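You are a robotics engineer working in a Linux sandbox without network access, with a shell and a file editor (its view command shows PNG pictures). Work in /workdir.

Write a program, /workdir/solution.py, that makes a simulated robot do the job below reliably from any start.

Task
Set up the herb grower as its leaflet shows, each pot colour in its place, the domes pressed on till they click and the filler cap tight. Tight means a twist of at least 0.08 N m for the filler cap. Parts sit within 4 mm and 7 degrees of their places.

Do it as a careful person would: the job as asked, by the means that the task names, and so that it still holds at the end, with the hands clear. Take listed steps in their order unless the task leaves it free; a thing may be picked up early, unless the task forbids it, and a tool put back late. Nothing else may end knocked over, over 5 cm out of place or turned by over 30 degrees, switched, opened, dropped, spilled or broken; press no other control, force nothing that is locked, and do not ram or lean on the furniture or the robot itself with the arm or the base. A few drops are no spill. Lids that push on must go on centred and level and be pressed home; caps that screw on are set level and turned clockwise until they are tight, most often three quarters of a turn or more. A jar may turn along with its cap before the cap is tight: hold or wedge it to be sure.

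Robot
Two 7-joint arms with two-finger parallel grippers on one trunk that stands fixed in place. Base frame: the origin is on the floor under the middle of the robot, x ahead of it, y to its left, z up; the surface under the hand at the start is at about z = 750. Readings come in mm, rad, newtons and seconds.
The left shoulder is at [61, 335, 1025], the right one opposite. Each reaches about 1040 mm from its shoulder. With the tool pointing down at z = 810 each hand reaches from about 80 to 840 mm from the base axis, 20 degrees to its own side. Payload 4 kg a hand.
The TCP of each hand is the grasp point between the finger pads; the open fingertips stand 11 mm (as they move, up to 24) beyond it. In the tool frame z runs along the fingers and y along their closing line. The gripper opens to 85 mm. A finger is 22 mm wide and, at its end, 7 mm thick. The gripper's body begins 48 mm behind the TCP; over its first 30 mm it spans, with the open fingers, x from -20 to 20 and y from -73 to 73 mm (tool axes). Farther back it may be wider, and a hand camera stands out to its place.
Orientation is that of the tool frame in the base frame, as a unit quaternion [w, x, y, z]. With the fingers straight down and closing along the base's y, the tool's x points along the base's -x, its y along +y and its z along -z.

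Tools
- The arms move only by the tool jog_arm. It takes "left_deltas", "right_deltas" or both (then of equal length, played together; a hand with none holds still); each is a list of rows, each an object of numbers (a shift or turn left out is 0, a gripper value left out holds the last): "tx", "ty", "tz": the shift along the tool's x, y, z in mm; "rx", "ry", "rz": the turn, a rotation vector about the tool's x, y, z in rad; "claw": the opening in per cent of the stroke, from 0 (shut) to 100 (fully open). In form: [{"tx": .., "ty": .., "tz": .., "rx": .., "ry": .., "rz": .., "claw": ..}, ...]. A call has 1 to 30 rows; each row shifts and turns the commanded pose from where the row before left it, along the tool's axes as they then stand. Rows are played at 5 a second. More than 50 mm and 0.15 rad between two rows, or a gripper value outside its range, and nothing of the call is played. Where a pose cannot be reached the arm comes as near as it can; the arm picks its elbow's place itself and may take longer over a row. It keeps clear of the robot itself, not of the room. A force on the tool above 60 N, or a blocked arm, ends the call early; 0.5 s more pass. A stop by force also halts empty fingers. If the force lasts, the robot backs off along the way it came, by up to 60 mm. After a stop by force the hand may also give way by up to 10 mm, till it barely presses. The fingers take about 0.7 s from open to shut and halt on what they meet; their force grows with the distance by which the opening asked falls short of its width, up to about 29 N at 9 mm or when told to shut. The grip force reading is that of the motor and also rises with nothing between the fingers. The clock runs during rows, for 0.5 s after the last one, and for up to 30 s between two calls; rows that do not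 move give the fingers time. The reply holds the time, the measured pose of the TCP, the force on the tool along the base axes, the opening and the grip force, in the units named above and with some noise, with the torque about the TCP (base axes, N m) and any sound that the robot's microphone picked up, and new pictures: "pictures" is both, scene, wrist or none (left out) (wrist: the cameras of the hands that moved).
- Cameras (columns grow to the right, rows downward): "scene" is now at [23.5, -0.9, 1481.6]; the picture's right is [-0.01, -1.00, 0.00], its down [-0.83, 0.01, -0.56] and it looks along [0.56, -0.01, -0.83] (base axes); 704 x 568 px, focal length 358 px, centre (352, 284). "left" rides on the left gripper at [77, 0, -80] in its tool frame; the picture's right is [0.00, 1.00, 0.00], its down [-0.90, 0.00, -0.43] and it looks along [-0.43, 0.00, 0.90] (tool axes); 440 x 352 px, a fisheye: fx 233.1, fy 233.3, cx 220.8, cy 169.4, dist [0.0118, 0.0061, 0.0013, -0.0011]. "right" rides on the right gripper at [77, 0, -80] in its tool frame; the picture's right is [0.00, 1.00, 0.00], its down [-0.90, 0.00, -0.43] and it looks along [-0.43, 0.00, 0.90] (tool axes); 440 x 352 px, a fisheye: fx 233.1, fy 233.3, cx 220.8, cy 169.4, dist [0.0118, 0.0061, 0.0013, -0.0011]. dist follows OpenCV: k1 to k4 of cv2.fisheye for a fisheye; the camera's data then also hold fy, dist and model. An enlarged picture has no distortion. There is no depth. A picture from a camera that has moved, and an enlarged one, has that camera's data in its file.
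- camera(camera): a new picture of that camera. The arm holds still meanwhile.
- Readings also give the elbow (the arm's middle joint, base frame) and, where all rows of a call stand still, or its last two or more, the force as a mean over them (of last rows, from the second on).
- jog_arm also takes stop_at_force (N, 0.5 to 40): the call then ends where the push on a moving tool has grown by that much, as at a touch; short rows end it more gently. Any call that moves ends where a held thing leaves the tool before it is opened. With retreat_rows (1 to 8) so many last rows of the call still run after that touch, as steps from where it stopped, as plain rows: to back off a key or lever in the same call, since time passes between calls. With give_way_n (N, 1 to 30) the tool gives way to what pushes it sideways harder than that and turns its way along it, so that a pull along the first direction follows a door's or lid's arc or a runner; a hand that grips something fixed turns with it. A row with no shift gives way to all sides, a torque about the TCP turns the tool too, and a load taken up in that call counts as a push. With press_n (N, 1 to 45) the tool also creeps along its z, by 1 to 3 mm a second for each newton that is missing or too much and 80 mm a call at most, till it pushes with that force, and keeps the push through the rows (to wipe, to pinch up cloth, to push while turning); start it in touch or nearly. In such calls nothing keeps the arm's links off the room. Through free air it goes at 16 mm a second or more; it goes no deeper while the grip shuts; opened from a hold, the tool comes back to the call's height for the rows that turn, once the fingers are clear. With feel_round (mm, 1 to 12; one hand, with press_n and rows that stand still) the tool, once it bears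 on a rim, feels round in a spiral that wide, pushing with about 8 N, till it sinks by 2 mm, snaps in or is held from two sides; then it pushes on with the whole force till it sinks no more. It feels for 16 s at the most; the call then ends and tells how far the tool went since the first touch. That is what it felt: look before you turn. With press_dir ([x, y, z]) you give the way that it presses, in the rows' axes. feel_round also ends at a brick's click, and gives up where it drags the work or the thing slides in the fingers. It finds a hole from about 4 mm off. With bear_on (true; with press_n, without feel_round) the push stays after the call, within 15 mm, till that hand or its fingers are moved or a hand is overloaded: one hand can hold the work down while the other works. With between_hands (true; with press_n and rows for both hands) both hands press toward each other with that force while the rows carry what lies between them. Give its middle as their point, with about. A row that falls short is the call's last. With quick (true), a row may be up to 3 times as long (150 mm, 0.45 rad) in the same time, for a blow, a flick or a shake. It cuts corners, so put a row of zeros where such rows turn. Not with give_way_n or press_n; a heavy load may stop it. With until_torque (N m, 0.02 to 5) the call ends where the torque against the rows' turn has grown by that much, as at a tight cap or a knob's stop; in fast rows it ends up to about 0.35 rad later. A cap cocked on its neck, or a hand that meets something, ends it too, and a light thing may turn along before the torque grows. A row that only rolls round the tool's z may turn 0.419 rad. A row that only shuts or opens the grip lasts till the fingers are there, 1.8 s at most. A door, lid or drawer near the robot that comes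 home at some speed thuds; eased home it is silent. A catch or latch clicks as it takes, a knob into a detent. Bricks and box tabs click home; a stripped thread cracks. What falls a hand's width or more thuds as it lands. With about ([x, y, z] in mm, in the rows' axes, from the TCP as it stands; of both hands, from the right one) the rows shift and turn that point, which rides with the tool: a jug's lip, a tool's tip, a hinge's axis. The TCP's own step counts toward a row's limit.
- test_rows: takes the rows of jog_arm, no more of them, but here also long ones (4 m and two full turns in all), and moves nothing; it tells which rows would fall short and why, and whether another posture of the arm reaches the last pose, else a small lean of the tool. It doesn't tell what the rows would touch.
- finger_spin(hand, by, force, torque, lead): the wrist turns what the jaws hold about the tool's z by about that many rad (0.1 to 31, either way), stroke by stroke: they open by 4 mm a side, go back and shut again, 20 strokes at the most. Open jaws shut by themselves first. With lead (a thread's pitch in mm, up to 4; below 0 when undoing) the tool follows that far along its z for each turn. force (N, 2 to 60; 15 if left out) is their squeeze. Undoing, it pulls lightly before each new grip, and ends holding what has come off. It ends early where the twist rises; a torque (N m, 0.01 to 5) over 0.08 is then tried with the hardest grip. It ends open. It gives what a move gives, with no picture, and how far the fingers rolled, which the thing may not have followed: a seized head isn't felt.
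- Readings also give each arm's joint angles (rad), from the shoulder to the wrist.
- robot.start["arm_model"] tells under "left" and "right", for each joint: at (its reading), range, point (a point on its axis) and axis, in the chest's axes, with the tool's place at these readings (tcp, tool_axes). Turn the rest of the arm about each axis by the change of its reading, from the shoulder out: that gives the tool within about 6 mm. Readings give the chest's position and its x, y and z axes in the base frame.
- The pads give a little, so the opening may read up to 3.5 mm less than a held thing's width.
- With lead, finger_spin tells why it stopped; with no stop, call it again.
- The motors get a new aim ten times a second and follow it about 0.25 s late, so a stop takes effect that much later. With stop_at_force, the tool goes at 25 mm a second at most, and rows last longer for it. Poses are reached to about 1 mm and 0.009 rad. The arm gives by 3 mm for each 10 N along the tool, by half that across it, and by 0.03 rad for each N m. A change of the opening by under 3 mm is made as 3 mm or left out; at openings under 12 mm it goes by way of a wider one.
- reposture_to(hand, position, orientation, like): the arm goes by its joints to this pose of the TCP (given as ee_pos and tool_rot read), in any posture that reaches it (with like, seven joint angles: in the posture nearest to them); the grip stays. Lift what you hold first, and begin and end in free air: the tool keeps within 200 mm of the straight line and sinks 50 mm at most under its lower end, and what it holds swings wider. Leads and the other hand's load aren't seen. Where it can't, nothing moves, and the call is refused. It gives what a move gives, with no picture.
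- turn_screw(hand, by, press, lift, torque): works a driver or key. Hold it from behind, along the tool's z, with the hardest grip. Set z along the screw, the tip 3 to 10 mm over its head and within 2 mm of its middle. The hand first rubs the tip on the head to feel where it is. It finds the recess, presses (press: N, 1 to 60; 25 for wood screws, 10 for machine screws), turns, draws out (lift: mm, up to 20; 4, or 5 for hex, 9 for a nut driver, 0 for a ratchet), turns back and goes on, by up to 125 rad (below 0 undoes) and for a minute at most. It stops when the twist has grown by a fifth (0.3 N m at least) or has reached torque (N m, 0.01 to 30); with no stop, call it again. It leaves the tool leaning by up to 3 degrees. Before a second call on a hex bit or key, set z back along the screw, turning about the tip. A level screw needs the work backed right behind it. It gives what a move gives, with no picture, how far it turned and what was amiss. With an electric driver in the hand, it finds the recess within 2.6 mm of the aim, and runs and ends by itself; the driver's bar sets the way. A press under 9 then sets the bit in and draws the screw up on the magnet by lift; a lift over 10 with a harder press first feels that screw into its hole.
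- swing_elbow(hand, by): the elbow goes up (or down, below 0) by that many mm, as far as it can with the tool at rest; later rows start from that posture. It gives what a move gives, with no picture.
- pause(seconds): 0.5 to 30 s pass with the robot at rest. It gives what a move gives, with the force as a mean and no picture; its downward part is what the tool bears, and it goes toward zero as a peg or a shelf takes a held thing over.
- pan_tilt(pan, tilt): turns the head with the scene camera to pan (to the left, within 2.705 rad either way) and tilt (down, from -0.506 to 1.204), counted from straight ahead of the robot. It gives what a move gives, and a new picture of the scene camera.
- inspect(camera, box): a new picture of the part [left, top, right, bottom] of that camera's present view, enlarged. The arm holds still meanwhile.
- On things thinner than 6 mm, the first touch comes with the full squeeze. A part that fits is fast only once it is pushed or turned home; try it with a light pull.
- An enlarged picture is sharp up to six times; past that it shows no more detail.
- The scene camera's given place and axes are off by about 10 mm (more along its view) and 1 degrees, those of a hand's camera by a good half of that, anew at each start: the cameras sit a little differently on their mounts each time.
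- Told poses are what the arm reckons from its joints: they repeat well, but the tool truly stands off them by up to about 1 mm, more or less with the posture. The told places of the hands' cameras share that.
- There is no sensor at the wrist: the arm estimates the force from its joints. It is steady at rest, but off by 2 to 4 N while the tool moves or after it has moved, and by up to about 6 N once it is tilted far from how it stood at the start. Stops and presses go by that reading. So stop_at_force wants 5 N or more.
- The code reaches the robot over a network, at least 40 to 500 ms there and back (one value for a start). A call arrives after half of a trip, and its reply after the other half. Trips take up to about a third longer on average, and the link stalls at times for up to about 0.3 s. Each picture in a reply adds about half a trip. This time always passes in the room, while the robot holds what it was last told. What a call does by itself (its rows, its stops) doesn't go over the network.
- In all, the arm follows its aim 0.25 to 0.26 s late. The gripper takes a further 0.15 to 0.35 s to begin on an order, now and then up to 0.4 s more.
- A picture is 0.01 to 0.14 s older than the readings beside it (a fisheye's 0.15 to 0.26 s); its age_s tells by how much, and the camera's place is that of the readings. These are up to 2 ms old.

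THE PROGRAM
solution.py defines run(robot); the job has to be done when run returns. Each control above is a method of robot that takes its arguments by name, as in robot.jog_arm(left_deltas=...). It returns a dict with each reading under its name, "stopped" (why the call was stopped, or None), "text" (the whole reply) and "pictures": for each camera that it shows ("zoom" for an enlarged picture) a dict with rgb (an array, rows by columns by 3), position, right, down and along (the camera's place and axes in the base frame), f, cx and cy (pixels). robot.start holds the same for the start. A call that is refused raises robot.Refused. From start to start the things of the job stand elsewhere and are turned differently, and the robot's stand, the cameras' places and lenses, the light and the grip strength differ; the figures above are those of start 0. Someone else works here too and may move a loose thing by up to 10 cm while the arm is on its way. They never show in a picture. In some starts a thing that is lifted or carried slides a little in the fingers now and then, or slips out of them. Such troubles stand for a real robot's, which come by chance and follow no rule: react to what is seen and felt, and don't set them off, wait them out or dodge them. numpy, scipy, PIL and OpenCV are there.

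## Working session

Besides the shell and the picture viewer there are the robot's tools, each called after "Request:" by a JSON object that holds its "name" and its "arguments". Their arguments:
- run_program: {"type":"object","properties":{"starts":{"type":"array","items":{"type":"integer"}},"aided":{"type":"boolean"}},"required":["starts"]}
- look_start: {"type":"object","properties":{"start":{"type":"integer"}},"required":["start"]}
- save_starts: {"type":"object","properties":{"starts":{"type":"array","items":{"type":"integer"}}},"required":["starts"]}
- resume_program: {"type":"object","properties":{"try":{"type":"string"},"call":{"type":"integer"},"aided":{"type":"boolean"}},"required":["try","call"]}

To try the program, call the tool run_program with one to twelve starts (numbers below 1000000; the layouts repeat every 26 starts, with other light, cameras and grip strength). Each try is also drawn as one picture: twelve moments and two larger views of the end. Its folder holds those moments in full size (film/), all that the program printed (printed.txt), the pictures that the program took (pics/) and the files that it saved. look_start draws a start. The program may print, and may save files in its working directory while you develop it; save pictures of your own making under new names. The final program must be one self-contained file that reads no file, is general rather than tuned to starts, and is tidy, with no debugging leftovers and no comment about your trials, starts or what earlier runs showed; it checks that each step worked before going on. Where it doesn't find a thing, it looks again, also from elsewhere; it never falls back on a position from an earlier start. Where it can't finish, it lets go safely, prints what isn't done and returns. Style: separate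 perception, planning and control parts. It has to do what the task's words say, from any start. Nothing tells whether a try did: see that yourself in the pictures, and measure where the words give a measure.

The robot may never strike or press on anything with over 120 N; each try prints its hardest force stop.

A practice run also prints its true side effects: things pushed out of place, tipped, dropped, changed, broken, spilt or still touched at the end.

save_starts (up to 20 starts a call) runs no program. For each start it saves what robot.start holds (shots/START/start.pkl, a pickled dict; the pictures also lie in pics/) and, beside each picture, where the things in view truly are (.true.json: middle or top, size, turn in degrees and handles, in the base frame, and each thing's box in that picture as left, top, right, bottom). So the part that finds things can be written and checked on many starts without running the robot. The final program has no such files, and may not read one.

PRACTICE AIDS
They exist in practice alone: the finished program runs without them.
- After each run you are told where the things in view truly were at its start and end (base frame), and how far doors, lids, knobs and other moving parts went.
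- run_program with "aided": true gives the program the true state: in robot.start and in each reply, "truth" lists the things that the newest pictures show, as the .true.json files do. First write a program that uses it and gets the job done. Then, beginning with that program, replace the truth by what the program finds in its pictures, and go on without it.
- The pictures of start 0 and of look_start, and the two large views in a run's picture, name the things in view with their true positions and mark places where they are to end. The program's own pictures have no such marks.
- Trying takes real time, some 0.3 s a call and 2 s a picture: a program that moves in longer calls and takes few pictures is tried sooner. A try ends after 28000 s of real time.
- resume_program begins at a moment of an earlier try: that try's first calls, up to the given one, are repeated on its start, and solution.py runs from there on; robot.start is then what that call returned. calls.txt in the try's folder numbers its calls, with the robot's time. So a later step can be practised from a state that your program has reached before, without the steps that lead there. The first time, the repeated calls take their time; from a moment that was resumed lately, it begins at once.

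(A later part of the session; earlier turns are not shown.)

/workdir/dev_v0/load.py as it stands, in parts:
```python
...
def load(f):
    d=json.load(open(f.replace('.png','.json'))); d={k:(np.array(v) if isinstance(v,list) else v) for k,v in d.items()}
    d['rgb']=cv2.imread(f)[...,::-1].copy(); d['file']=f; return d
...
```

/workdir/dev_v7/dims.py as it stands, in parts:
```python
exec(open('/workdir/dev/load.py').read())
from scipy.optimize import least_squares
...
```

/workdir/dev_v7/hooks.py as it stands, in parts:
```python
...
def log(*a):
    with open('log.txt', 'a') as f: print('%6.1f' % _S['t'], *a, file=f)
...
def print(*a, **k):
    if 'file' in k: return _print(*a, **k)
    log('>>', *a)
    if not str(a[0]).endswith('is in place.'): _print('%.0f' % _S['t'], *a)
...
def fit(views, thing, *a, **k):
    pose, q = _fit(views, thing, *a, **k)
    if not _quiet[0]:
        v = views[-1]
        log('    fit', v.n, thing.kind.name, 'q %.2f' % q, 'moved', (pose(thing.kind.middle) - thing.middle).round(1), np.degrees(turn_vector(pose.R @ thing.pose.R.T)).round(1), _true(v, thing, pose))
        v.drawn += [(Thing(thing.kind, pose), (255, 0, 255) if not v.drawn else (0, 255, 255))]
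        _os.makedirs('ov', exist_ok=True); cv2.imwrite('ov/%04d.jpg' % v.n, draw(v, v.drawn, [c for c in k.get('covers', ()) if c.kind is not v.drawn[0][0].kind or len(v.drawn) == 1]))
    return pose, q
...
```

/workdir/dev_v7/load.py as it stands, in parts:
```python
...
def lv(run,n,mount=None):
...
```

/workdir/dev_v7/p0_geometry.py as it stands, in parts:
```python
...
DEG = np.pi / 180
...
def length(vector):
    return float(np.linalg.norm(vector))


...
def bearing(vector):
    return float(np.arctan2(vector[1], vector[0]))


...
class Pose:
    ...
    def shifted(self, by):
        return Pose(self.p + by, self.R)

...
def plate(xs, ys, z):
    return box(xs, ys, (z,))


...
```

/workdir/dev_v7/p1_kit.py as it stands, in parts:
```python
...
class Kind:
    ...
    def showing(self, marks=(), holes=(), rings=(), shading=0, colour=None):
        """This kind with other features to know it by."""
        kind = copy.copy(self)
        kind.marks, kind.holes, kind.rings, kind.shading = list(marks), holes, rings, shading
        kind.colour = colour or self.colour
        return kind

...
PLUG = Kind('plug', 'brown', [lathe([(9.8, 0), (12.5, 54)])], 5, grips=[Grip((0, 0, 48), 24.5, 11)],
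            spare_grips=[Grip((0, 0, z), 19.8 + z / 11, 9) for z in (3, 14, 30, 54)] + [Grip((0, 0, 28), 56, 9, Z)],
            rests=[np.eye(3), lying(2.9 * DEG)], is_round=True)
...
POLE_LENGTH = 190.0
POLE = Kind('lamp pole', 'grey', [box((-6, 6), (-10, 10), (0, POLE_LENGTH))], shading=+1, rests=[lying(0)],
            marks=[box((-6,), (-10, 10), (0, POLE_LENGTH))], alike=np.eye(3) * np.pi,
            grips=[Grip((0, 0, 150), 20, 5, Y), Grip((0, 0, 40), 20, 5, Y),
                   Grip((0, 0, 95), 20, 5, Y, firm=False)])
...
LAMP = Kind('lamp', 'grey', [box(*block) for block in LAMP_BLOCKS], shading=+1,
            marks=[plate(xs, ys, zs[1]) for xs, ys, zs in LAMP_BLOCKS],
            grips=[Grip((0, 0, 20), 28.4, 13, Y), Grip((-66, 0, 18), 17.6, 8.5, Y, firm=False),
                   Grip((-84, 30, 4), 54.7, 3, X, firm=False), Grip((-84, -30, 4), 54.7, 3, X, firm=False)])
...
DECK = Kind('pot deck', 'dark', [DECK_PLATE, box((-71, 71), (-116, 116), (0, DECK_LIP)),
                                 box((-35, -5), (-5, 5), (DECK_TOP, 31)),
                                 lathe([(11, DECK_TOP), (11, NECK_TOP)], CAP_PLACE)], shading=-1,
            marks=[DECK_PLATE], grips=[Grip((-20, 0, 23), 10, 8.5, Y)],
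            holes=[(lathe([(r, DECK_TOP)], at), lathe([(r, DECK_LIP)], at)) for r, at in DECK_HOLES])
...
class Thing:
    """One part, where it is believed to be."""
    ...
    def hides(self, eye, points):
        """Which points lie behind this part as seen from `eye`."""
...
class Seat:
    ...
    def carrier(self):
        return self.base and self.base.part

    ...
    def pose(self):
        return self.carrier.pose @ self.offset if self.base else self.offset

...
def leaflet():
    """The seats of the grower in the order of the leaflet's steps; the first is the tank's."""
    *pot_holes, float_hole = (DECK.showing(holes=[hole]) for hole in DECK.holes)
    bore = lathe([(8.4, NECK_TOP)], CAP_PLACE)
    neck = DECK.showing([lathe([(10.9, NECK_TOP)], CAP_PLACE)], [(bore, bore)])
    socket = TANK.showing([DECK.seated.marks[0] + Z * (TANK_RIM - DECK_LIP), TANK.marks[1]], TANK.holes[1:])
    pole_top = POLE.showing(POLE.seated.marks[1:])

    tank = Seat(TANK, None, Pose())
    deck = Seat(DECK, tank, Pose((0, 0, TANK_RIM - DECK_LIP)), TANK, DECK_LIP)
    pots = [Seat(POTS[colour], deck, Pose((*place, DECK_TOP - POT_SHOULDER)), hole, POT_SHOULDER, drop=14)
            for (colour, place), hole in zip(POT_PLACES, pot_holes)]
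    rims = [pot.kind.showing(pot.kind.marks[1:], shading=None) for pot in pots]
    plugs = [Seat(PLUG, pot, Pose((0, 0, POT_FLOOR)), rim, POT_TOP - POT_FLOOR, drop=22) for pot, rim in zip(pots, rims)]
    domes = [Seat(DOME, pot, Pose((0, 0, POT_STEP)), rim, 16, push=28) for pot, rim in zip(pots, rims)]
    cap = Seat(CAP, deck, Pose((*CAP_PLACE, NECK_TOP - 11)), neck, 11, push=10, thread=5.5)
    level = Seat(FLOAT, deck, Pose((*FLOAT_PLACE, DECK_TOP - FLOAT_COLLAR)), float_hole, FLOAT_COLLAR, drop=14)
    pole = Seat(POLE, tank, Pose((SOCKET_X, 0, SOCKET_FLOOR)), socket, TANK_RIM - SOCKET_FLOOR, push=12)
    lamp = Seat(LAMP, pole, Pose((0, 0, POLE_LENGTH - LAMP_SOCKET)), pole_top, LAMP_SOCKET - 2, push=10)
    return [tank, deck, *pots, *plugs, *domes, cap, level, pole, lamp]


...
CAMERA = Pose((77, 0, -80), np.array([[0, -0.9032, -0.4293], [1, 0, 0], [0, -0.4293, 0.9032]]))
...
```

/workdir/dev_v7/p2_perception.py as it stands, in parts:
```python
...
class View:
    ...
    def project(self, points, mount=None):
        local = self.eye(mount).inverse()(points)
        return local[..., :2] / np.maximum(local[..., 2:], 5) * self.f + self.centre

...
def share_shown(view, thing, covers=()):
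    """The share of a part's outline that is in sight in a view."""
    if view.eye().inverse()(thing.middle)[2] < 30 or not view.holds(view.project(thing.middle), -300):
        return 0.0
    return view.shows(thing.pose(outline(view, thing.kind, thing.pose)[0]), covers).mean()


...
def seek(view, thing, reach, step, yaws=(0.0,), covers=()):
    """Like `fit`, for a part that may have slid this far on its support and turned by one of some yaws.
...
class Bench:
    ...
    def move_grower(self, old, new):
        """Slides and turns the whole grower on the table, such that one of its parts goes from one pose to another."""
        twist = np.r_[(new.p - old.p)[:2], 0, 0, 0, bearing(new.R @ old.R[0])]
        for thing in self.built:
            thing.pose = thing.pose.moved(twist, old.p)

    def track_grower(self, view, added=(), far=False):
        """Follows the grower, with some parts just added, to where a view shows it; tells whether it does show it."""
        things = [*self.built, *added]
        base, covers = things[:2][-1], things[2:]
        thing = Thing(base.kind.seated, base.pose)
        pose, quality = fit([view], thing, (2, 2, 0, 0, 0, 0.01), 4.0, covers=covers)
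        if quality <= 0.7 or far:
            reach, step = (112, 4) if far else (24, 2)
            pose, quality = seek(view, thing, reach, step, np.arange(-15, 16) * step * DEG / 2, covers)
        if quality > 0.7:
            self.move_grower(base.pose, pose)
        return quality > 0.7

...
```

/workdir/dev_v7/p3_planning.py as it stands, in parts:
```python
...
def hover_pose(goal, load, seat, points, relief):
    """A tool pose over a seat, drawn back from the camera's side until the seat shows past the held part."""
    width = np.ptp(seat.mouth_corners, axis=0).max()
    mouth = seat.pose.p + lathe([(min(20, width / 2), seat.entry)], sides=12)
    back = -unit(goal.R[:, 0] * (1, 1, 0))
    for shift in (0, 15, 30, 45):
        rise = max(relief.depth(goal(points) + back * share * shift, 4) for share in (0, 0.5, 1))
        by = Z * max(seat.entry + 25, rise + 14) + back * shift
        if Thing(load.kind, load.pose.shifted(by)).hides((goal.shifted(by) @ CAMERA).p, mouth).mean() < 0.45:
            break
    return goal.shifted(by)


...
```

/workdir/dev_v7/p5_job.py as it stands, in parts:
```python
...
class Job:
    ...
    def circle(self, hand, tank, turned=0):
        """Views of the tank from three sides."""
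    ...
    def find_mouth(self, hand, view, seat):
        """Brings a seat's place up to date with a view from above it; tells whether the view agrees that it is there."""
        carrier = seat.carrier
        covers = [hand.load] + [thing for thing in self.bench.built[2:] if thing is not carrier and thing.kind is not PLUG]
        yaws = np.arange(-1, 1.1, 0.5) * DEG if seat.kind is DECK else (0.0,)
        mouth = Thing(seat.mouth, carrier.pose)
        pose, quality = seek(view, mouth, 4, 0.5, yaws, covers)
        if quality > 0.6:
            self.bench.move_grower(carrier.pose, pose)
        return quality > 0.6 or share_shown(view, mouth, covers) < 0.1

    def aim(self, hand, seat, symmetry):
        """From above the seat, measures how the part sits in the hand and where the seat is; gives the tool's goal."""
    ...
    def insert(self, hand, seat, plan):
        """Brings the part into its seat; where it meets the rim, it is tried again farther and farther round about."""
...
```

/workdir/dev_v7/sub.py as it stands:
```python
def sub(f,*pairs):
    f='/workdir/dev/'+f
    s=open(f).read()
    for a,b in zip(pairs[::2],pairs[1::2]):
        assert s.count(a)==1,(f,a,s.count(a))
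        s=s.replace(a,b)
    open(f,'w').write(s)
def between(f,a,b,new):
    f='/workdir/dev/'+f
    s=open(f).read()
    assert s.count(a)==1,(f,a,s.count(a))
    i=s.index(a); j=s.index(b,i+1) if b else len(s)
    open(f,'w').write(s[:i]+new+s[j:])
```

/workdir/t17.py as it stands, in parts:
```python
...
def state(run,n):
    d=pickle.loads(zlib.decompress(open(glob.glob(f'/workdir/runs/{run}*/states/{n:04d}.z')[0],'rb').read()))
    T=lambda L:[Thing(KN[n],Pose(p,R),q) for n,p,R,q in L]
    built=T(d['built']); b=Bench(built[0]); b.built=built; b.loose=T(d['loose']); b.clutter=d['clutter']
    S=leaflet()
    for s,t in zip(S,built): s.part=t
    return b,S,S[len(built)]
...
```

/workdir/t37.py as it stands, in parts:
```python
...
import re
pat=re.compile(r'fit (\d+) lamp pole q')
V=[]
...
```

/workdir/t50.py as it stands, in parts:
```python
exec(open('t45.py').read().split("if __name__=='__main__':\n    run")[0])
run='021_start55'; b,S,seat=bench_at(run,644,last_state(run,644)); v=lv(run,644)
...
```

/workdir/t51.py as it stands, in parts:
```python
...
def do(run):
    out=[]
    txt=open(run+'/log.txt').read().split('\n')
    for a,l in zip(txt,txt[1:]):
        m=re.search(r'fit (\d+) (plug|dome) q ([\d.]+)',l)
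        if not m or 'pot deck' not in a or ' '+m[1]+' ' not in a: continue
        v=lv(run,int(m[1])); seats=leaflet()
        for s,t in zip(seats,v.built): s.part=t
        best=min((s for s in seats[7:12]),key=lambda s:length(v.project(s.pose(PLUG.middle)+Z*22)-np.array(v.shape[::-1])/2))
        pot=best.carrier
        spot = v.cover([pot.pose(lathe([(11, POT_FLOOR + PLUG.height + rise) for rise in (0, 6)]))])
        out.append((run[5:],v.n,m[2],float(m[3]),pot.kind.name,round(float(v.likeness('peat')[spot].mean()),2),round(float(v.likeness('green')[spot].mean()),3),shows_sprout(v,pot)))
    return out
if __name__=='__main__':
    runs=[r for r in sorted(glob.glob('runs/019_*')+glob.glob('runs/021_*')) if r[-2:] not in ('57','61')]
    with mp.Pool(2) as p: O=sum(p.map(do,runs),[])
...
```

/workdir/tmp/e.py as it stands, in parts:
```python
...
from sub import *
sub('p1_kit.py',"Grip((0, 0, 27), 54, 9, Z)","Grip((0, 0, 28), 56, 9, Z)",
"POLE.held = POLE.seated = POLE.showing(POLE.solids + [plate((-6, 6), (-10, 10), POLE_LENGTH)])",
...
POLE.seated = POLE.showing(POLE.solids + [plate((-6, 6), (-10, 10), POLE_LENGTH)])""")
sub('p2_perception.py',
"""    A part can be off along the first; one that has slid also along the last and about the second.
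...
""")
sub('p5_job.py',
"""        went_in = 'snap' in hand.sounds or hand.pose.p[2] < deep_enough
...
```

View /workdir/tmp/a.png

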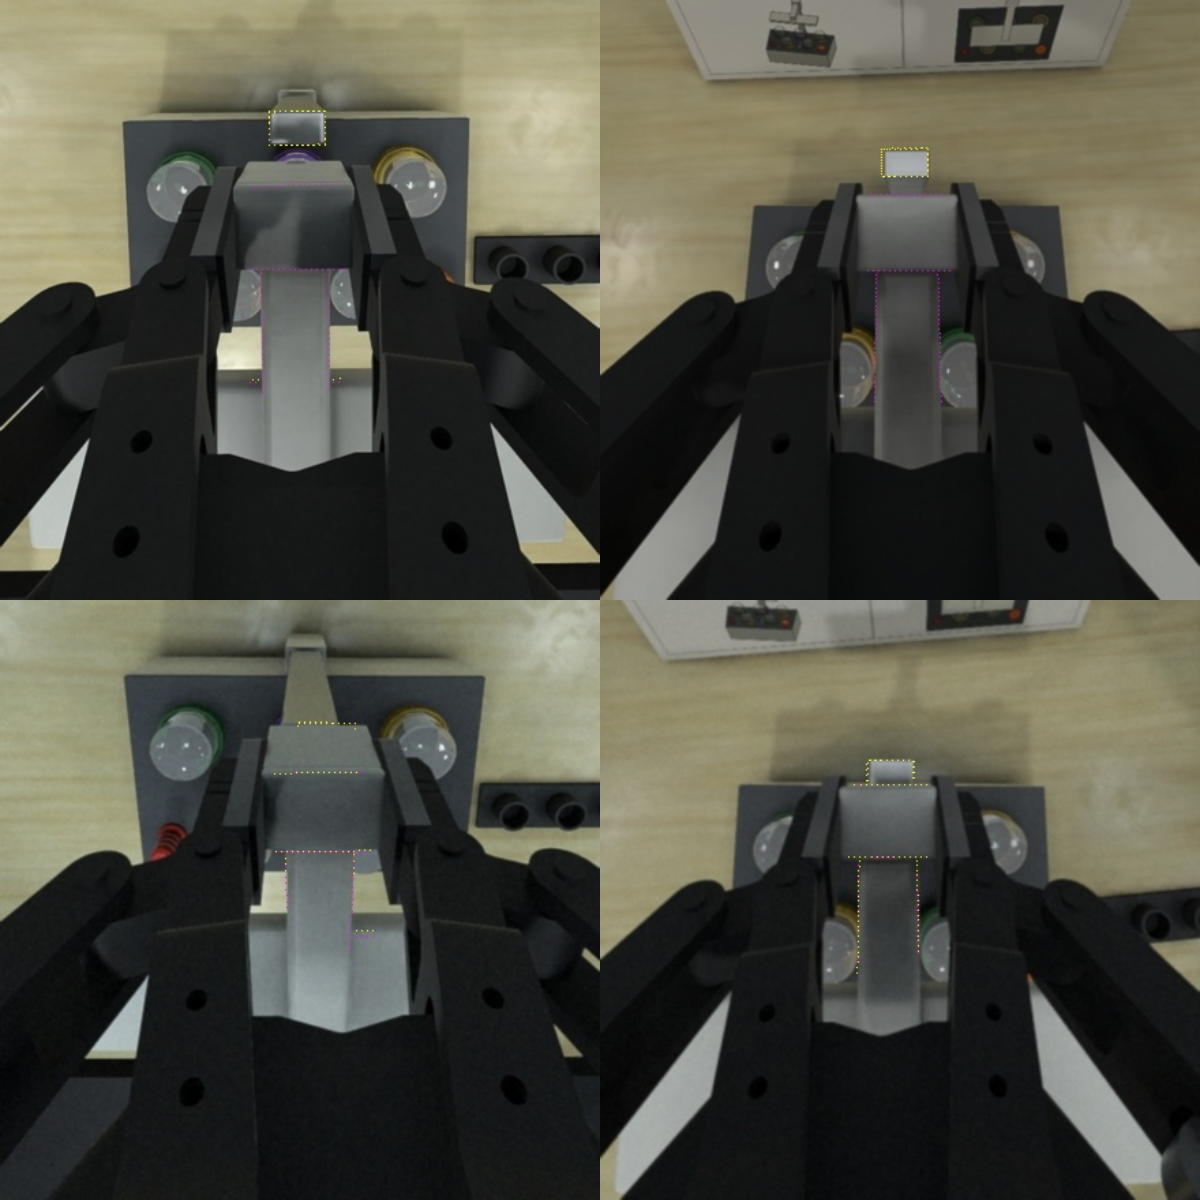

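```bash
cd /workdir; cat > t52.py <<'EOF'
exec(open('dev/load.py').read())
import re,multiprocessing as mp
def views():
    out=[]
    for run in sorted(glob.glob('runs/019_*')+glob.glob('runs/021_*')+glob.glob('runs/025_*')):
        t=open(run+'/log.txt').read()
        if 'before lamp 20' not in t: continue
        ns=sorted(set(int(n) for n in re.findall(r'fit (\d+) lamp pole',t[t.index('before lamp 20'):])))
        out+=[(run,n) for n in ns]
    return out
SZ=[(6,10),(5.75,9.75),(5.5,9.5),(5.25,9.25)]
def do(a):
    v=lv(*a); pole=v.built[-1]
    if v.load is None: return None
    covers=[v.load]+[t for t in v.built[2:] if t is not pole and t.kind is not PLUG]
    r=[]
    for x,y in SZ:
        m=Thing(POLE.showing([plate((-x,x),(-y,y),POLE_LENGTH)]),pole.pose)
        p,q=seek(v,m,4,0.5,(0.,),covers); r.append(q)
    sh=share_shown(v,m,covers)
    d=Thing(DECK.seated,v.built[1].pose); p,q=fit([v],d,(2,2,0,0,0,0.01),4.0,covers=v.built[2:]+[v.load])
    P=np.vstack([plate((-6,6),(-10,10),POLE_LENGTH)]); px=v.project(pole.pose(P)); c=px.mean(0).astype(int)
    im=cv2.resize(cv2.getRectSubPix(v.raw,(80,80),tuple(map(float,c)))[...,::-1],None,fx=2.5,fy=2.5,interpolation=cv2.INTER_CUBIC)
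    for u in (px-c+39.5+.5)*2.5-.5: cv2.circle(im,tuple(np.round(u).astype(int)),1,(255,0,255),-1)
    return a,r,sh,q,(p.p-d.pose.p)[:2],share_shown(v,d,v.built[2:]+[v.load]),im
if __name__=='__main__':
    with mp.Pool(2) as p: O=list(filter(None,p.map(do,views())))
    for o in O: print(o[0][0][5:],o[0][1],np.round(o[1],2),'shown %.2f deck q %.2f'%(o[2],o[3]),o[4].round(1),'%.2f'%o[5])
    print(np.mean([o[1] for o in O],0))
    I=[o[-1] for o in O][:35]; I+=[I[0]*0]*(35-len(I))
    cv2.imwrite('tmp/a.png',np.vstack([np.hstack(I[i:i+7]) for i in range(0,35,7)]))
EOF
python3 t52.py
```

```text
021_start52 734 [0.94 0.56 0.63 0.69] shown 1.00 deck q 0.94 [-0.8  0.7] 0.62
021_start52 741 [0.73 0.88 0.94 0.9 ] shown 1.00 deck q 0.94 [ 0.2 -0.2] 0.58
021_start52 748 [0.88 0.81 0.65 0.63] shown 1.00 deck q 0.96 [-0.4  0.1] 0.60
021_start54 768 [0. 0. 0. 0.] shown 0.00 deck q 0.00 [0. 0.] 0.00
021_start54 801 [0.88 0.82 0.59 0.63] shown 1.00 deck q 1.00 [-0.5 -0.3] 0.60
021_start56 788 [0.94 0.93 0.86 0.32] shown 1.00 deck q 1.00 [ 1.2 -0.3] 0.60
021_start58 566 [0.91 0.71 0.88 0.97] shown 1.00 deck q 1.00 [1.3 1.1] 0.55
025_start104 494 [1.   0.97 0.52 0.9 ] shown 1.00 deck q 1.00 [1.2 0.7] 0.63
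025_start105 496 [0.5  0.87 0.97 0.66] shown 1.00 deck q 1.00 [2.2 0.7] 0.50
025_start105 528 [0.69 0.94 0.9  0.83] shown 1.00 deck q 1.00 [-0.4  0.8] 0.48
025_start106 503 [0.54 0.5  1.   1.  ] shown 1.00 deck q 1.00 [-0.6 -0.3] 0.22
025_start106 536 [0.82 0.72 0.87 0.5 ] shown 1.00 deck q 1.00 [0.3 0. ] 0.62
025_start107 527 [0.8  0.62 0.96 0.81] shown 1.00 deck q 1.00 [-1.2  1.1] 0.56
025_start108 482 [0.4  0.35 0.3  0.3 ] shown 0.38 deck q 1.00 [-0.5  2.1] 0.53
025_start108 514 [0.82 0.72 0.81 0.53] shown 1.00 deck q 1.00 [-0.4 -0.5] 0.59
025_start109 581 [0.82 0.88 0.9  0.73] shown 1.00 deck q 0.93 [-0.1  1.6] 0.61
025_start110 489 [0.79 0.79 0.85 0.69] shown 1.00 deck q 1.00 [0.5 4. ] 0.52
025_start111 468 [0.77 0.86 0.82 0.78] shown 1.00 deck q 1.00 [0.9 0.5] 0.52
025_start112 474 [0.8  0.6  0.8  0.85] shown 0.62 deck q 0.98 [ 0.8 -0.4] 0.21
025_start113 553 [0.6  0.4  0.55 0.25] shown 0.50 deck q 1.00 [0.6 0.2] 0.63
025_start113 586 [0.55 0.5  0.5  0.55] shown 0.57 deck q 1.00 [-0.4  0.1] 0.64
025_start114 483 [0.65 0.7  0.8  0.8 ] shown 0.67 deck q 1.00 [-0.   0.2] 0.26
025_start114 515 [0.48 0.5  1.   1.  ] shown 1.00 deck q 1.00 [-0.5  0.3] 0.26
025_start115 496 [0.79 0.91 0.81 0.73] shown 1.00 deck q 1.00 [-0.7 -0.9] 0.54
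[0.71 0.69 0.75 0.67]
```

View /workdir/tmp/a.png

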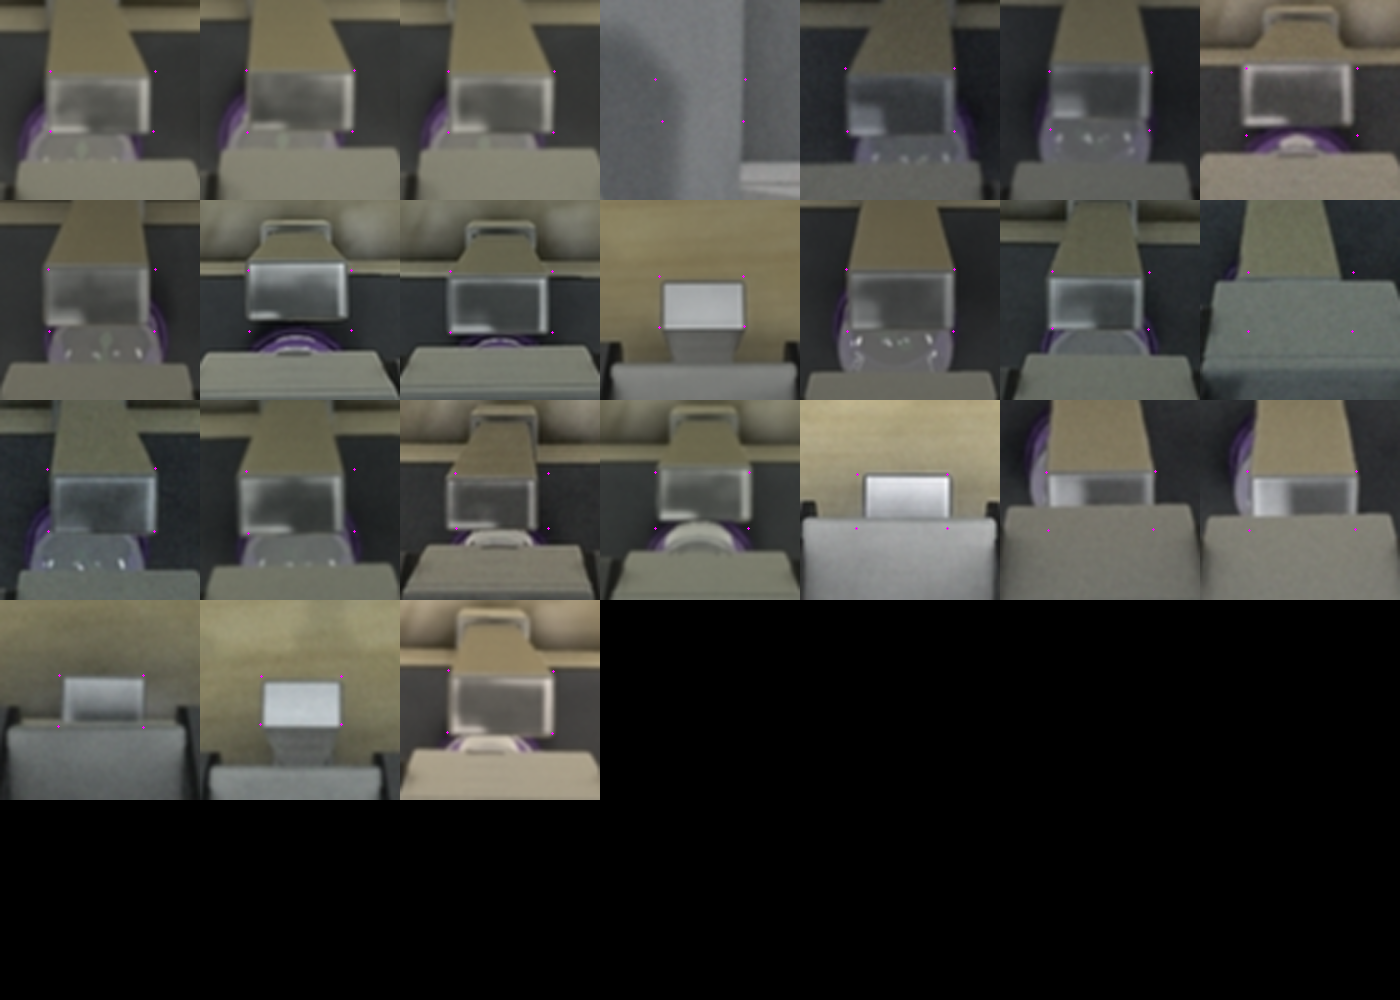

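```bash
cd /workdir; python3 - <<'EOF'
import sys; sys.path.insert(0,'dev')
from sub import *
sub('p5_job.py', '''        pose, quality = seek(view, mouth, 4, 0.5, yaws, covers)
        if quality > 0.6:
            self.bench.move_grower(carrier.pose, pose)
        return quality > 0.6 or share_shown(view, mouth, covers) < 0.1
''', '''        pose, quality = seek(view, mouth, 4, 0.5, yaws, covers)
        there = quality > 0.6 or not seat.kind.is_round and self.bench.shows_grower(view, covers)
        if there and quality > 0.45:
            self.bench.move_grower(carrier.pose, pose)
        return there or share_shown(view, mouth, covers) < 0.1
''')
sub('p2_perception.py', '''    def track_grower(self''', '''    def shows_grower(self, view, covers):
        """Whether a view shows the grower where it is taken to be."""
        base = self.built[:2][-1]
        return fit([view], Thing(base.kind.seated, base.pose), (2, 2, 0, 0, 0, 0.01), 4.0, covers=covers)[1] > 0.7

    def track_grower(self''')
sub('p3_planning.py', '''        if Thing(load.kind, load.pose.shifted(by)).hides((goal.shifted(by) @ CAMERA).p, mouth).mean() < 0.45:
            break''', '''        hidden = Thing(load.kind, load.pose.shifted(by)).hides((goal.shifted(by) @ CAMERA).p, mouth).mean()
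        if hidden < (0.1 if load.kind is LAMP else 0.45):
            break''')
sub('p1_kit.py', "pole_top = POLE.showing(POLE.seated.marks[1:])", "pole_top = POLE.showing([plate((-5.6, 5.6), (-9.6, 9.6), POLE_LENGTH)])")
EOF
c(){ grep -B$3 -A$4 "$2" runs/025_start$1/log.txt | cut -c1-${5:-190}; }
echo 104; c 104 "deck is not where" 7 8; echo 107; c 107 "missed the purple" 10 14; echo 109; c 109 "missed the dome" 10 14;  grep calibrated runs/025_start114/log.txt; grep -h calibrated runs/0*_start{10,36,62}/log.txt | cut -c1-80
```

```text
104
  84.5 == state 48 before pot deck 1
  84.5   plan pot deck [414.6 254.4 765.5] 0.2s cost 1.9 side 1 pick [409.7 235.1 788.8] yaw 76 tilt 0 gap 36 drop 0.0 -> seat [544.8 -40.3 850.4] yaw 0 tilt 0
 118.1   #50 jog_ l 11  [431.8 322.1 994.4] yaw 76 tilt 0 F [-1.9, 0.0, -1.7] g 85.1 q [ 0.4  0.2  0.5  1.8 -0.1  1.1 -1.2]  
 118.1     notice [51] 1.2s dome [437.4 -23.7 768.5] 0.87; pot deck [414.5 255.1 765.5] 0.85
 118.1   plan pot deck [414.5 255.1 765.5] 0.1s cost 1.9 side 1 pick [409.6 235.7 788.8] yaw 76 tilt 0 gap 36 drop 0.0 -> seat [544.8 -40.3 850.4] yaw 0 tilt 0
 122.3   #53 jog_ l 7  [410.7 235.6 819.5] yaw 76 tilt 0 F [-2.3, -0.4, -1.4] g 35.9 q [ 0.5  0.5  0.3  2.1 -0.3  0.6 -1.3]  
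 122.3     fit 54 pot deck q 0.06 moved [-1.7 -2.2  0. ] [-0.  0. -1.] 
 122.3 >> The pot deck is not where it was.
 122.3   plan pot deck [414.5 255.1 765.5] 0.1s cost 1.9 side 1 pick [409.6 235.7 788.8] yaw -104 tilt 0 gap 36 drop 0.0 -> seat [544.8 -40.3 850.4] yaw -180 tilt -0
 129.6   #56 jog_ l 27  [397.5 187.5 994.1] yaw -104 tilt 0 F [-0.5, 1.0, -2.3] g 85.1 q [ 0.2  0.2 -0.3  1.8  0.1  1.1  1.4]  
 129.6     notice [57] 1.3s lamp pole [582.1 401.7 756. ] tilt 90 0.96; yellow pot [583.5 465.5 775.5] 0.94; pot deck [344.7 247.6 765.5] 0.87
 133.1   #59 jog_ l 3  [398.7 192.9 983.1] yaw -104 tilt 0 F [-0.9, -0.9, -0.9] g 85.1 q [ 0.2  0.2 -0.3  1.8  0.1  1.1  1.4]  
 133.1     notice [60] 1.3s pot deck [344.5 247.4 765.5] 0.87
 133.1   plan pot deck [344.5 247.4 765.5] 0.1s cost 2.1 side -1 pick [337.9 228.6 788.8] yaw 71 tilt 0 gap 36 drop 0.0 -> seat [544.8 -40.3 850.4] yaw 0 tilt 0
 139.6   #62 jog_ l 18  [ 419.7  520.2 1081.3] yaw -0 tilt 10 F [-0.9, -1.1, 0.2] g 85.1 q [-0.4  0.1  0.2  1.6 -0.1  1.2  0.6]  
 144.2   #63 repo l 0 {'position': [420.0, 520.0, 1080.0]} [ 420.1  520.4 1079.4] yaw 0 tilt 10 F [-1.7, -1.5, -2.5] g 85.1 q [-1.5  0.3 -1.2  1.6  0.2  1.3  0.3]  
107
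 172.7   plan purple pot [856.8 188.9 775.5] 0.5s cost 3.2 side 1 pick [851.4 194.2 808.7] yaw -45 tilt 40 gap 71 drop 6.0 -> seat [593.4 -37.7 843.2] yaw -15 tilt 40
 177.2   #88 jog_ l 11  [817.5 229.2 850.1] yaw -45 tilt 40 F [-0.4, -1.1, 1.2] g 85.3 q [-0.3  1.  -0.4  1.1 -0.3  0.6  1.1]  
 177.2     notice [89] 0.8s purple pot [857.3 188.5 775.5] 0.84; lamp pole [843.   45.4 756. ] tilt 90 0.58
 177.2     fit 89 purple pot q 0.83 moved [-0. -0.  0.] [-0. -0. -0.] 
 177.2   plan purple pot [857.3 188.5 775.5] 0.4s cost 3.2 side 1 pick [852.  193.8 808.7] yaw -45 tilt 40 gap 71 drop 6.0 -> seat [593.4 -37.7 843.2] yaw -15 tilt 40
 180.9   #91 jog_ l 4  [851.5 193.3 838.8] yaw -45 tilt 40 F [-0.2, -1.1, 2.0] g 71.3 q [-0.2  1.1 -0.4  1.  -0.3  0.6  1. ]  
 180.9     fit 92 purple pot q 0.81 moved [-0.   0.5  0. ] [ 0. -0. -0.] 
 183.8   #93 jog_ l 8 {'stop_at_force': 7} [851.8 193.7 808.8] yaw -45 tilt 40 F [-0.2, -1.7, 3.8] g 71.3 q [-0.2  1.2 -0.4  1.  -0.3  0.6  1.1]  
 185.6   #94 jog_ l 1  [852.  194.1 808.8] yaw -45 tilt 40 F [-0.2, -1.6, 3.9] g 0.0 q [-0.2  1.2 -0.4  1.  -0.3  0.6  1.1]  
 187.4   #95 jog_ l 1  [852.  194.1 808.8] yaw -45 tilt 40 F [-0.2, -1.6, 3.9] g 71.3 q [-0.2  1.2 -0.4  1.  -0.3  0.6  1.1]  
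 187.4 >> The fingers missed the purple pot.
 189.1   #96 jog_ l 4  [852.3 193.4 859. ] yaw -45 tilt 40 F [-0.1, -1.7, 0.1] g 71.3 q [-0.2  1.1 -0.4  0.9 -0.3  0.7  1. ]  
 189.1   plan purple pot [857.3 188.5 775.5] 0.4s cost 3.7 side 1 pick [852.  193.8 808.7] yaw 135 tilt -40 gap 71 drop 6.0 -> seat [593.4 -41.6 843.2] yaw -165 tilt -40
 196.3   #98 jog_ l 28  [812.4 233.4 844. ] yaw 135 tilt -40 F [0.2, -1.3, 1.7] g 85.3 q [-0.   1.   0.1  1.2 -1.   0.7 -1.6]  
 196.3     notice [99] 0.4s purple pot [818.8 225.6 775.5] 0.78
 203.6   #101 jog_ l 26  [779.5 233.2 984.5] yaw -30 tilt 40 F [0.5, -1.9, 2.3] g 85.3 q [-0.2  0.7 -0.3  1.3 -0.2  0.5  0.7]  
 203.6     notice [102] 1.2s purple pot [819.  227.9 775.5] 0.95; green pot [849.8 305.7 775.5] 0.92
 203.6   plan purple pot [819.  227.9 775.5] 0.6s cost 2.1 side 1 pick [814.3 229.2 809.3] yaw -15 tilt 25 gap 71 drop 6.0 -> seat [596.4 -37.2 843.8] yaw -30 tilt 25
 208.0   #104 jog_ l 5  [784.4 237.  860.2] yaw -15 tilt 25 F [1.1, -1.5, 1.3] g 85.3 q [ 0.1  0.9  0.   1.2 -0.1  0.7  0.3]  
 208.0     notice [105] 0.4s purple pot [819.1 227.9 775.5] 0.93
 211.8   #107 jog_ l 8  [752.  228.4 823.9] yaw -0 tilt 55 F [1.1, -2.0, 2.7] g 85.3 q [ 0.3  0.9  0.2  1.9 -0.2 -0.5 -0.1]  
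 216.1   #110 jog_ l 13  [785.4 286.3 835.5] yaw -60 tilt 55 F [0.7, -2.0, 2.9] g 85.3 q [-0.7  1.5 -1.4  1.1  0.6  0.8  1.1]  
 216.1     study [105, 108, 111] 4.4s purple pot [819.1 227.9 775.5] -> [819.4 227.6 775.5] tilt 0 bottom 750.0 0.87 
 216.1   plan purple pot [819.4 227.6 775.5] 0.5s cost 2.1 side 1 pick [814.6 228.9 809.3] yaw -15 tilt 25 gap 71 drop 6.0 -> seat [596.4 -37.1 843.8] yaw -32 tilt 25
 224.8   #113 jog_ l 11  [814.7 228.8 838.6] yaw -15 tilt 25 F [-0.4, -2.8, 2.3] g 71.3 q [-0.1  1.1 -0.6  1.   0.7  0.8 -0.2]  
109
 774.8   plan dome [ 573.1 -381.8  768.5] 1.0s cost 1.1 side -1 pick [ 573.1 -381.8  783.2] yaw 15 tilt 0 gap 64 drop 0.0 -> seat [ 599.7 -165.9  861.5] yaw 30 tilt -0
 779.6   #396 jog_ r 10  [ 573.7 -382.2  851.4] yaw 15 tilt 0 F [1.4, 0.5, 0.0] g 85.1 q [-0.6  0.8 -0.8  1.5  0.7  1.1 -0.2]  
 779.6     notice [397] 0.8s dome [ 573.  -381.8  768.5] 0.94
 779.6     fit 397 dome q 0.93 moved [ 0. -0. -0.] [ 0. -0.  0.] 
 779.6   plan dome [ 573.  -381.8  768.5] 0.9s cost 1.1 side -1 pick [ 573.  -381.8  783.2] yaw 15 tilt 0 gap 64 drop 0.0 -> seat [ 599.7 -165.9  861.5] yaw 30 tilt -0
 783.5   #399 jog_ r 3  [ 573.3 -381.1  823.8] yaw 15 tilt -0 F [1.4, 0.0, 0.3] g 64.0 q [-0.5  0.9 -0.8  1.5  0.7  1.  -0.2]  
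 783.5     fit 400 dome q 0.97 moved [ 0.2 -0.2 -0. ] [ 0. -0.  0.] 
 787.1   #401 jog_ r 11 {'stop_at_force': 7} [ 572.6 -381.6  783.4] yaw 15 tilt 0 F [-0.9, -0.1, -2.2] g 64.0 q [-0.5  0.9 -0.7  1.6  0.8  0.9 -0.2]  
 789.1   #402 jog_ r 1  [ 572.7 -381.7  783.7] yaw 15 tilt 0 F [-1.0, 0.0, -2.1] g 0.0 q [-0.5  0.9 -0.7  1.6  0.8  0.9 -0.2]  
 790.9   #403 jog_ r 1  [ 572.7 -381.7  783.7] yaw 15 tilt 0 F [-0.9, -0.1, -2.2] g 64.3 q [-0.5  0.9 -0.7  1.6  0.8  0.9 -0.2]  
 790.9 >> The fingers missed the dome.
 792.5   #404 jog_ r 4  [ 573.1 -382.2  833.1] yaw 15 tilt 0 F [1.8, 1.4, -1.3] g 64.3 q [-0.6  0.9 -0.8  1.5  0.7  1.  -0.2]  
 792.5   plan dome [ 573.  -381.8  768.5] 1.0s cost 1.2 side -1 pick [ 573.  -381.8  783.2] yaw -30 tilt 0 gap 64 drop 0.0 -> seat [ 599.7 -165.9  861.5] yaw 0 tilt -0
 796.5   #406 jog_ r 9  [ 573.3 -382.3  851.5] yaw -30 tilt -0 F [1.6, 2.3, 0.7] g 85.1 q [-0.5  0.8 -0.6  1.5  0.5  1.  -0.8]  
 796.5     notice [407] 0.7s dome [ 553.7 -434.1  768.5] 0.93; rack [ 501.3 -371.2  762.5] 0.69
 800.0   #409 jog_ r 6  [ 628.9 -414.   986.9] yaw -30 tilt -0 F [-0.7, 0.8, 0.6] g 85.1 q [-0.4  0.8 -0.7  1.   0.5  1.5 -0.7]  
 800.0     notice [410] 1.1s lamp [ 684.  -337.2  765.9] 0.95; dome [ 553.2 -434.2  768.5] 0.92; filler cap [ 686.1 -492.9  757. ] 0.85; rack [ 500.8 -371.   762.5] 0.85; dome [ 452.5 -346.8
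 800.0   plan dome [ 553.2 -434.2  768.5] 0.8s cost 1.1 side -1 pick [ 553.2 -434.2  783.2] yaw 0 tilt 0 gap 64 drop 0.0 -> seat [ 599.7 -165.9  861.5] yaw 30 tilt -0
 805.0   #412 jog_ r 7  [ 553.5 -434.3  850.9] yaw -0 tilt 0 F [0.7, -1.4, 0.9] g 85.1 q [-0.6  0.8 -0.8  1.6  0.6  1.  -0.3]  
 805.0     notice [413] 0.4s dome [ 553.8 -434.2  768.5] 0.96
 809.1   #415 jog_ r 10  [ 507.8 -460.4  832.3] yaw 30 tilt 40 F [-0.3, 1.9, 0.4] g 85.1 q [-1.4  1.  -1.   2.1  0.9  0.2  0.4]  
 813.3   #418 jog_ r 13  [ 554.  -434.3  850.5] yaw 90 tilt 0 F [-0.2, -1.0, -0.9] g 85.1 q [-0.8  1.  -1.1  1.6  0.9  1.2  1.1]  
 813.3     study [413, 416, 419] 4.2s dome [ 553.8 -434.2  768.5] -> [ 553.8 -434.2  768.5] tilt 0 bottom 750.0 0.91 
 813.3   plan dome [ 553.8 -434.2  768.5] 0.7s cost 1.1 side -1 pick [ 553.8 -434.2  783.2] yaw 15 tilt 0 gap 64 drop 0.0 -> seat [ 599.7 -165.9  861.5] yaw 39 tilt -0
 822.4   #421 jog_ r 13  [ 553.6 -434.1  824.4] yaw 15 tilt -0 F [0.3, 0.6, 2.0] g 64.3 q [-0.7  0.9 -0.8  1.6  0.8  1.  -0.1]  
  78.3 calibrated on 10 tank [665.3  10.6 749.9] r[ 0.  0. -0.] {'left': array([-4.8, -0.8, -3.6, -2.7, -8.5,  1.5]), 'right': array([ 2.3, -4.8, -9.2, -8.5,  8.4, -0.8])}
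  90.6 calibrated on 10 tank [664.7  10.2 750. ] r[0. 0. 0.] {'left': array([-3.
  76.3 calibrated on 10 tank [665.7   9.8 750.1] r[ 0.   0.  -0.1] {'left': arragrep: runs/0*_start10/log.txt: No such file or directory
```

```bash
cd /workdir; python3 - <<'EOF'
exec(open('t17.py').read().split("if __name__")[0])
for s in range(104,116):
    run=f'025_start{s}'; N=sorted(int(f[-6:-2]) for f in glob.glob(f'runs/{run}/states/*'))
    P=[state(run,n)[0].tank.pose for n in N]
    print(s,' '.join('%d:(%.0f,%.0f,%.1f)'%(i,*(b.p-a.p)[:2],np.degrees(bearing(b.R[:,0])-bearing(a.R[:,0]))) for i,(a,b) in enumerate(zip(P,P[1:]),1) if length(b.p-a.p)>1.7 or abs(bearing(b.R[:,0])-bearing(a.R[:,0]))>.7*DEG),'total',(P[-1].p-P[0].p).round(1),round(np.degrees(bearing(P[-1].R[:,0])-bearing(P[0].R[:,0])),1))
EOF
```

```text
104 13:(-0,-2,0.1) 14:(-1,2,-0.1) 17:(1,1,-2.4) total [ 0.1 -0.2  0. ] -2.8
105 10:(2,2,-0.0) 11:(-1,-2,-0.1) 12:(-4,1,0.1) 13:(2,-1,0.1) 17:(-0,3,-0.4) 18:(-1,-2,-0.0) 19:(-3,-0,-0.1) total [-3.3  0.3  0. ] -0.2
106 5:(-0,2,0.0) 17:(4,0,-3.3) total [5.4 0.1 0. ] -3.2
107 4:(-2,-3,0.0) 5:(2,3,0.0) 6:(-0,-2,0.2) 7:(-1,2,-0.0) 13:(-2,1,-0.1) 14:(1,-2,-0.9) 17:(-2,0,-0.1) 18:(2,-0,-0.1) total [ 0.5 -3.   0. ] -1.3
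108 3:(0,-2,0.0) 4:(0,4,-0.0) 5:(-1,-2,-0.1) 7:(1,2,0.0) 17:(-2,1,-0.4) 19:(0,-3,-0.0) total [-0.  -1.5  0. ] -0.3
109 6:(0,-2,0.1) 7:(-1,2,0.0) 17:(-1,-1,0.9) 19:(-1,-2,-0.1) total [-1.4 -2.1  0. ] 0.7
110 17:(-1,2,-0.1) 18:(1,-2,0.1) 19:(-2,-4,-0.1) total [-0.6 -4.1  0. ] -0.0
111 12:(2,1,-0.0) 17:(2,2,-1.4) total [0.8 0.  0. ] -1.4
112 9:(-1,-2,-0.1) 17:(2,1,-0.9) total [0.2 1.1 0. ] -0.9
113  total [-0.9 -0.4  0. ] -0.1
114 12:(0,3,-0.1) 17:(8,0,-5.4) total [ 7.4 -0.1  0. ] -5.3
115 17:(3,-0,-0.8) total [3.3 1.3 0. ] -0.8
```

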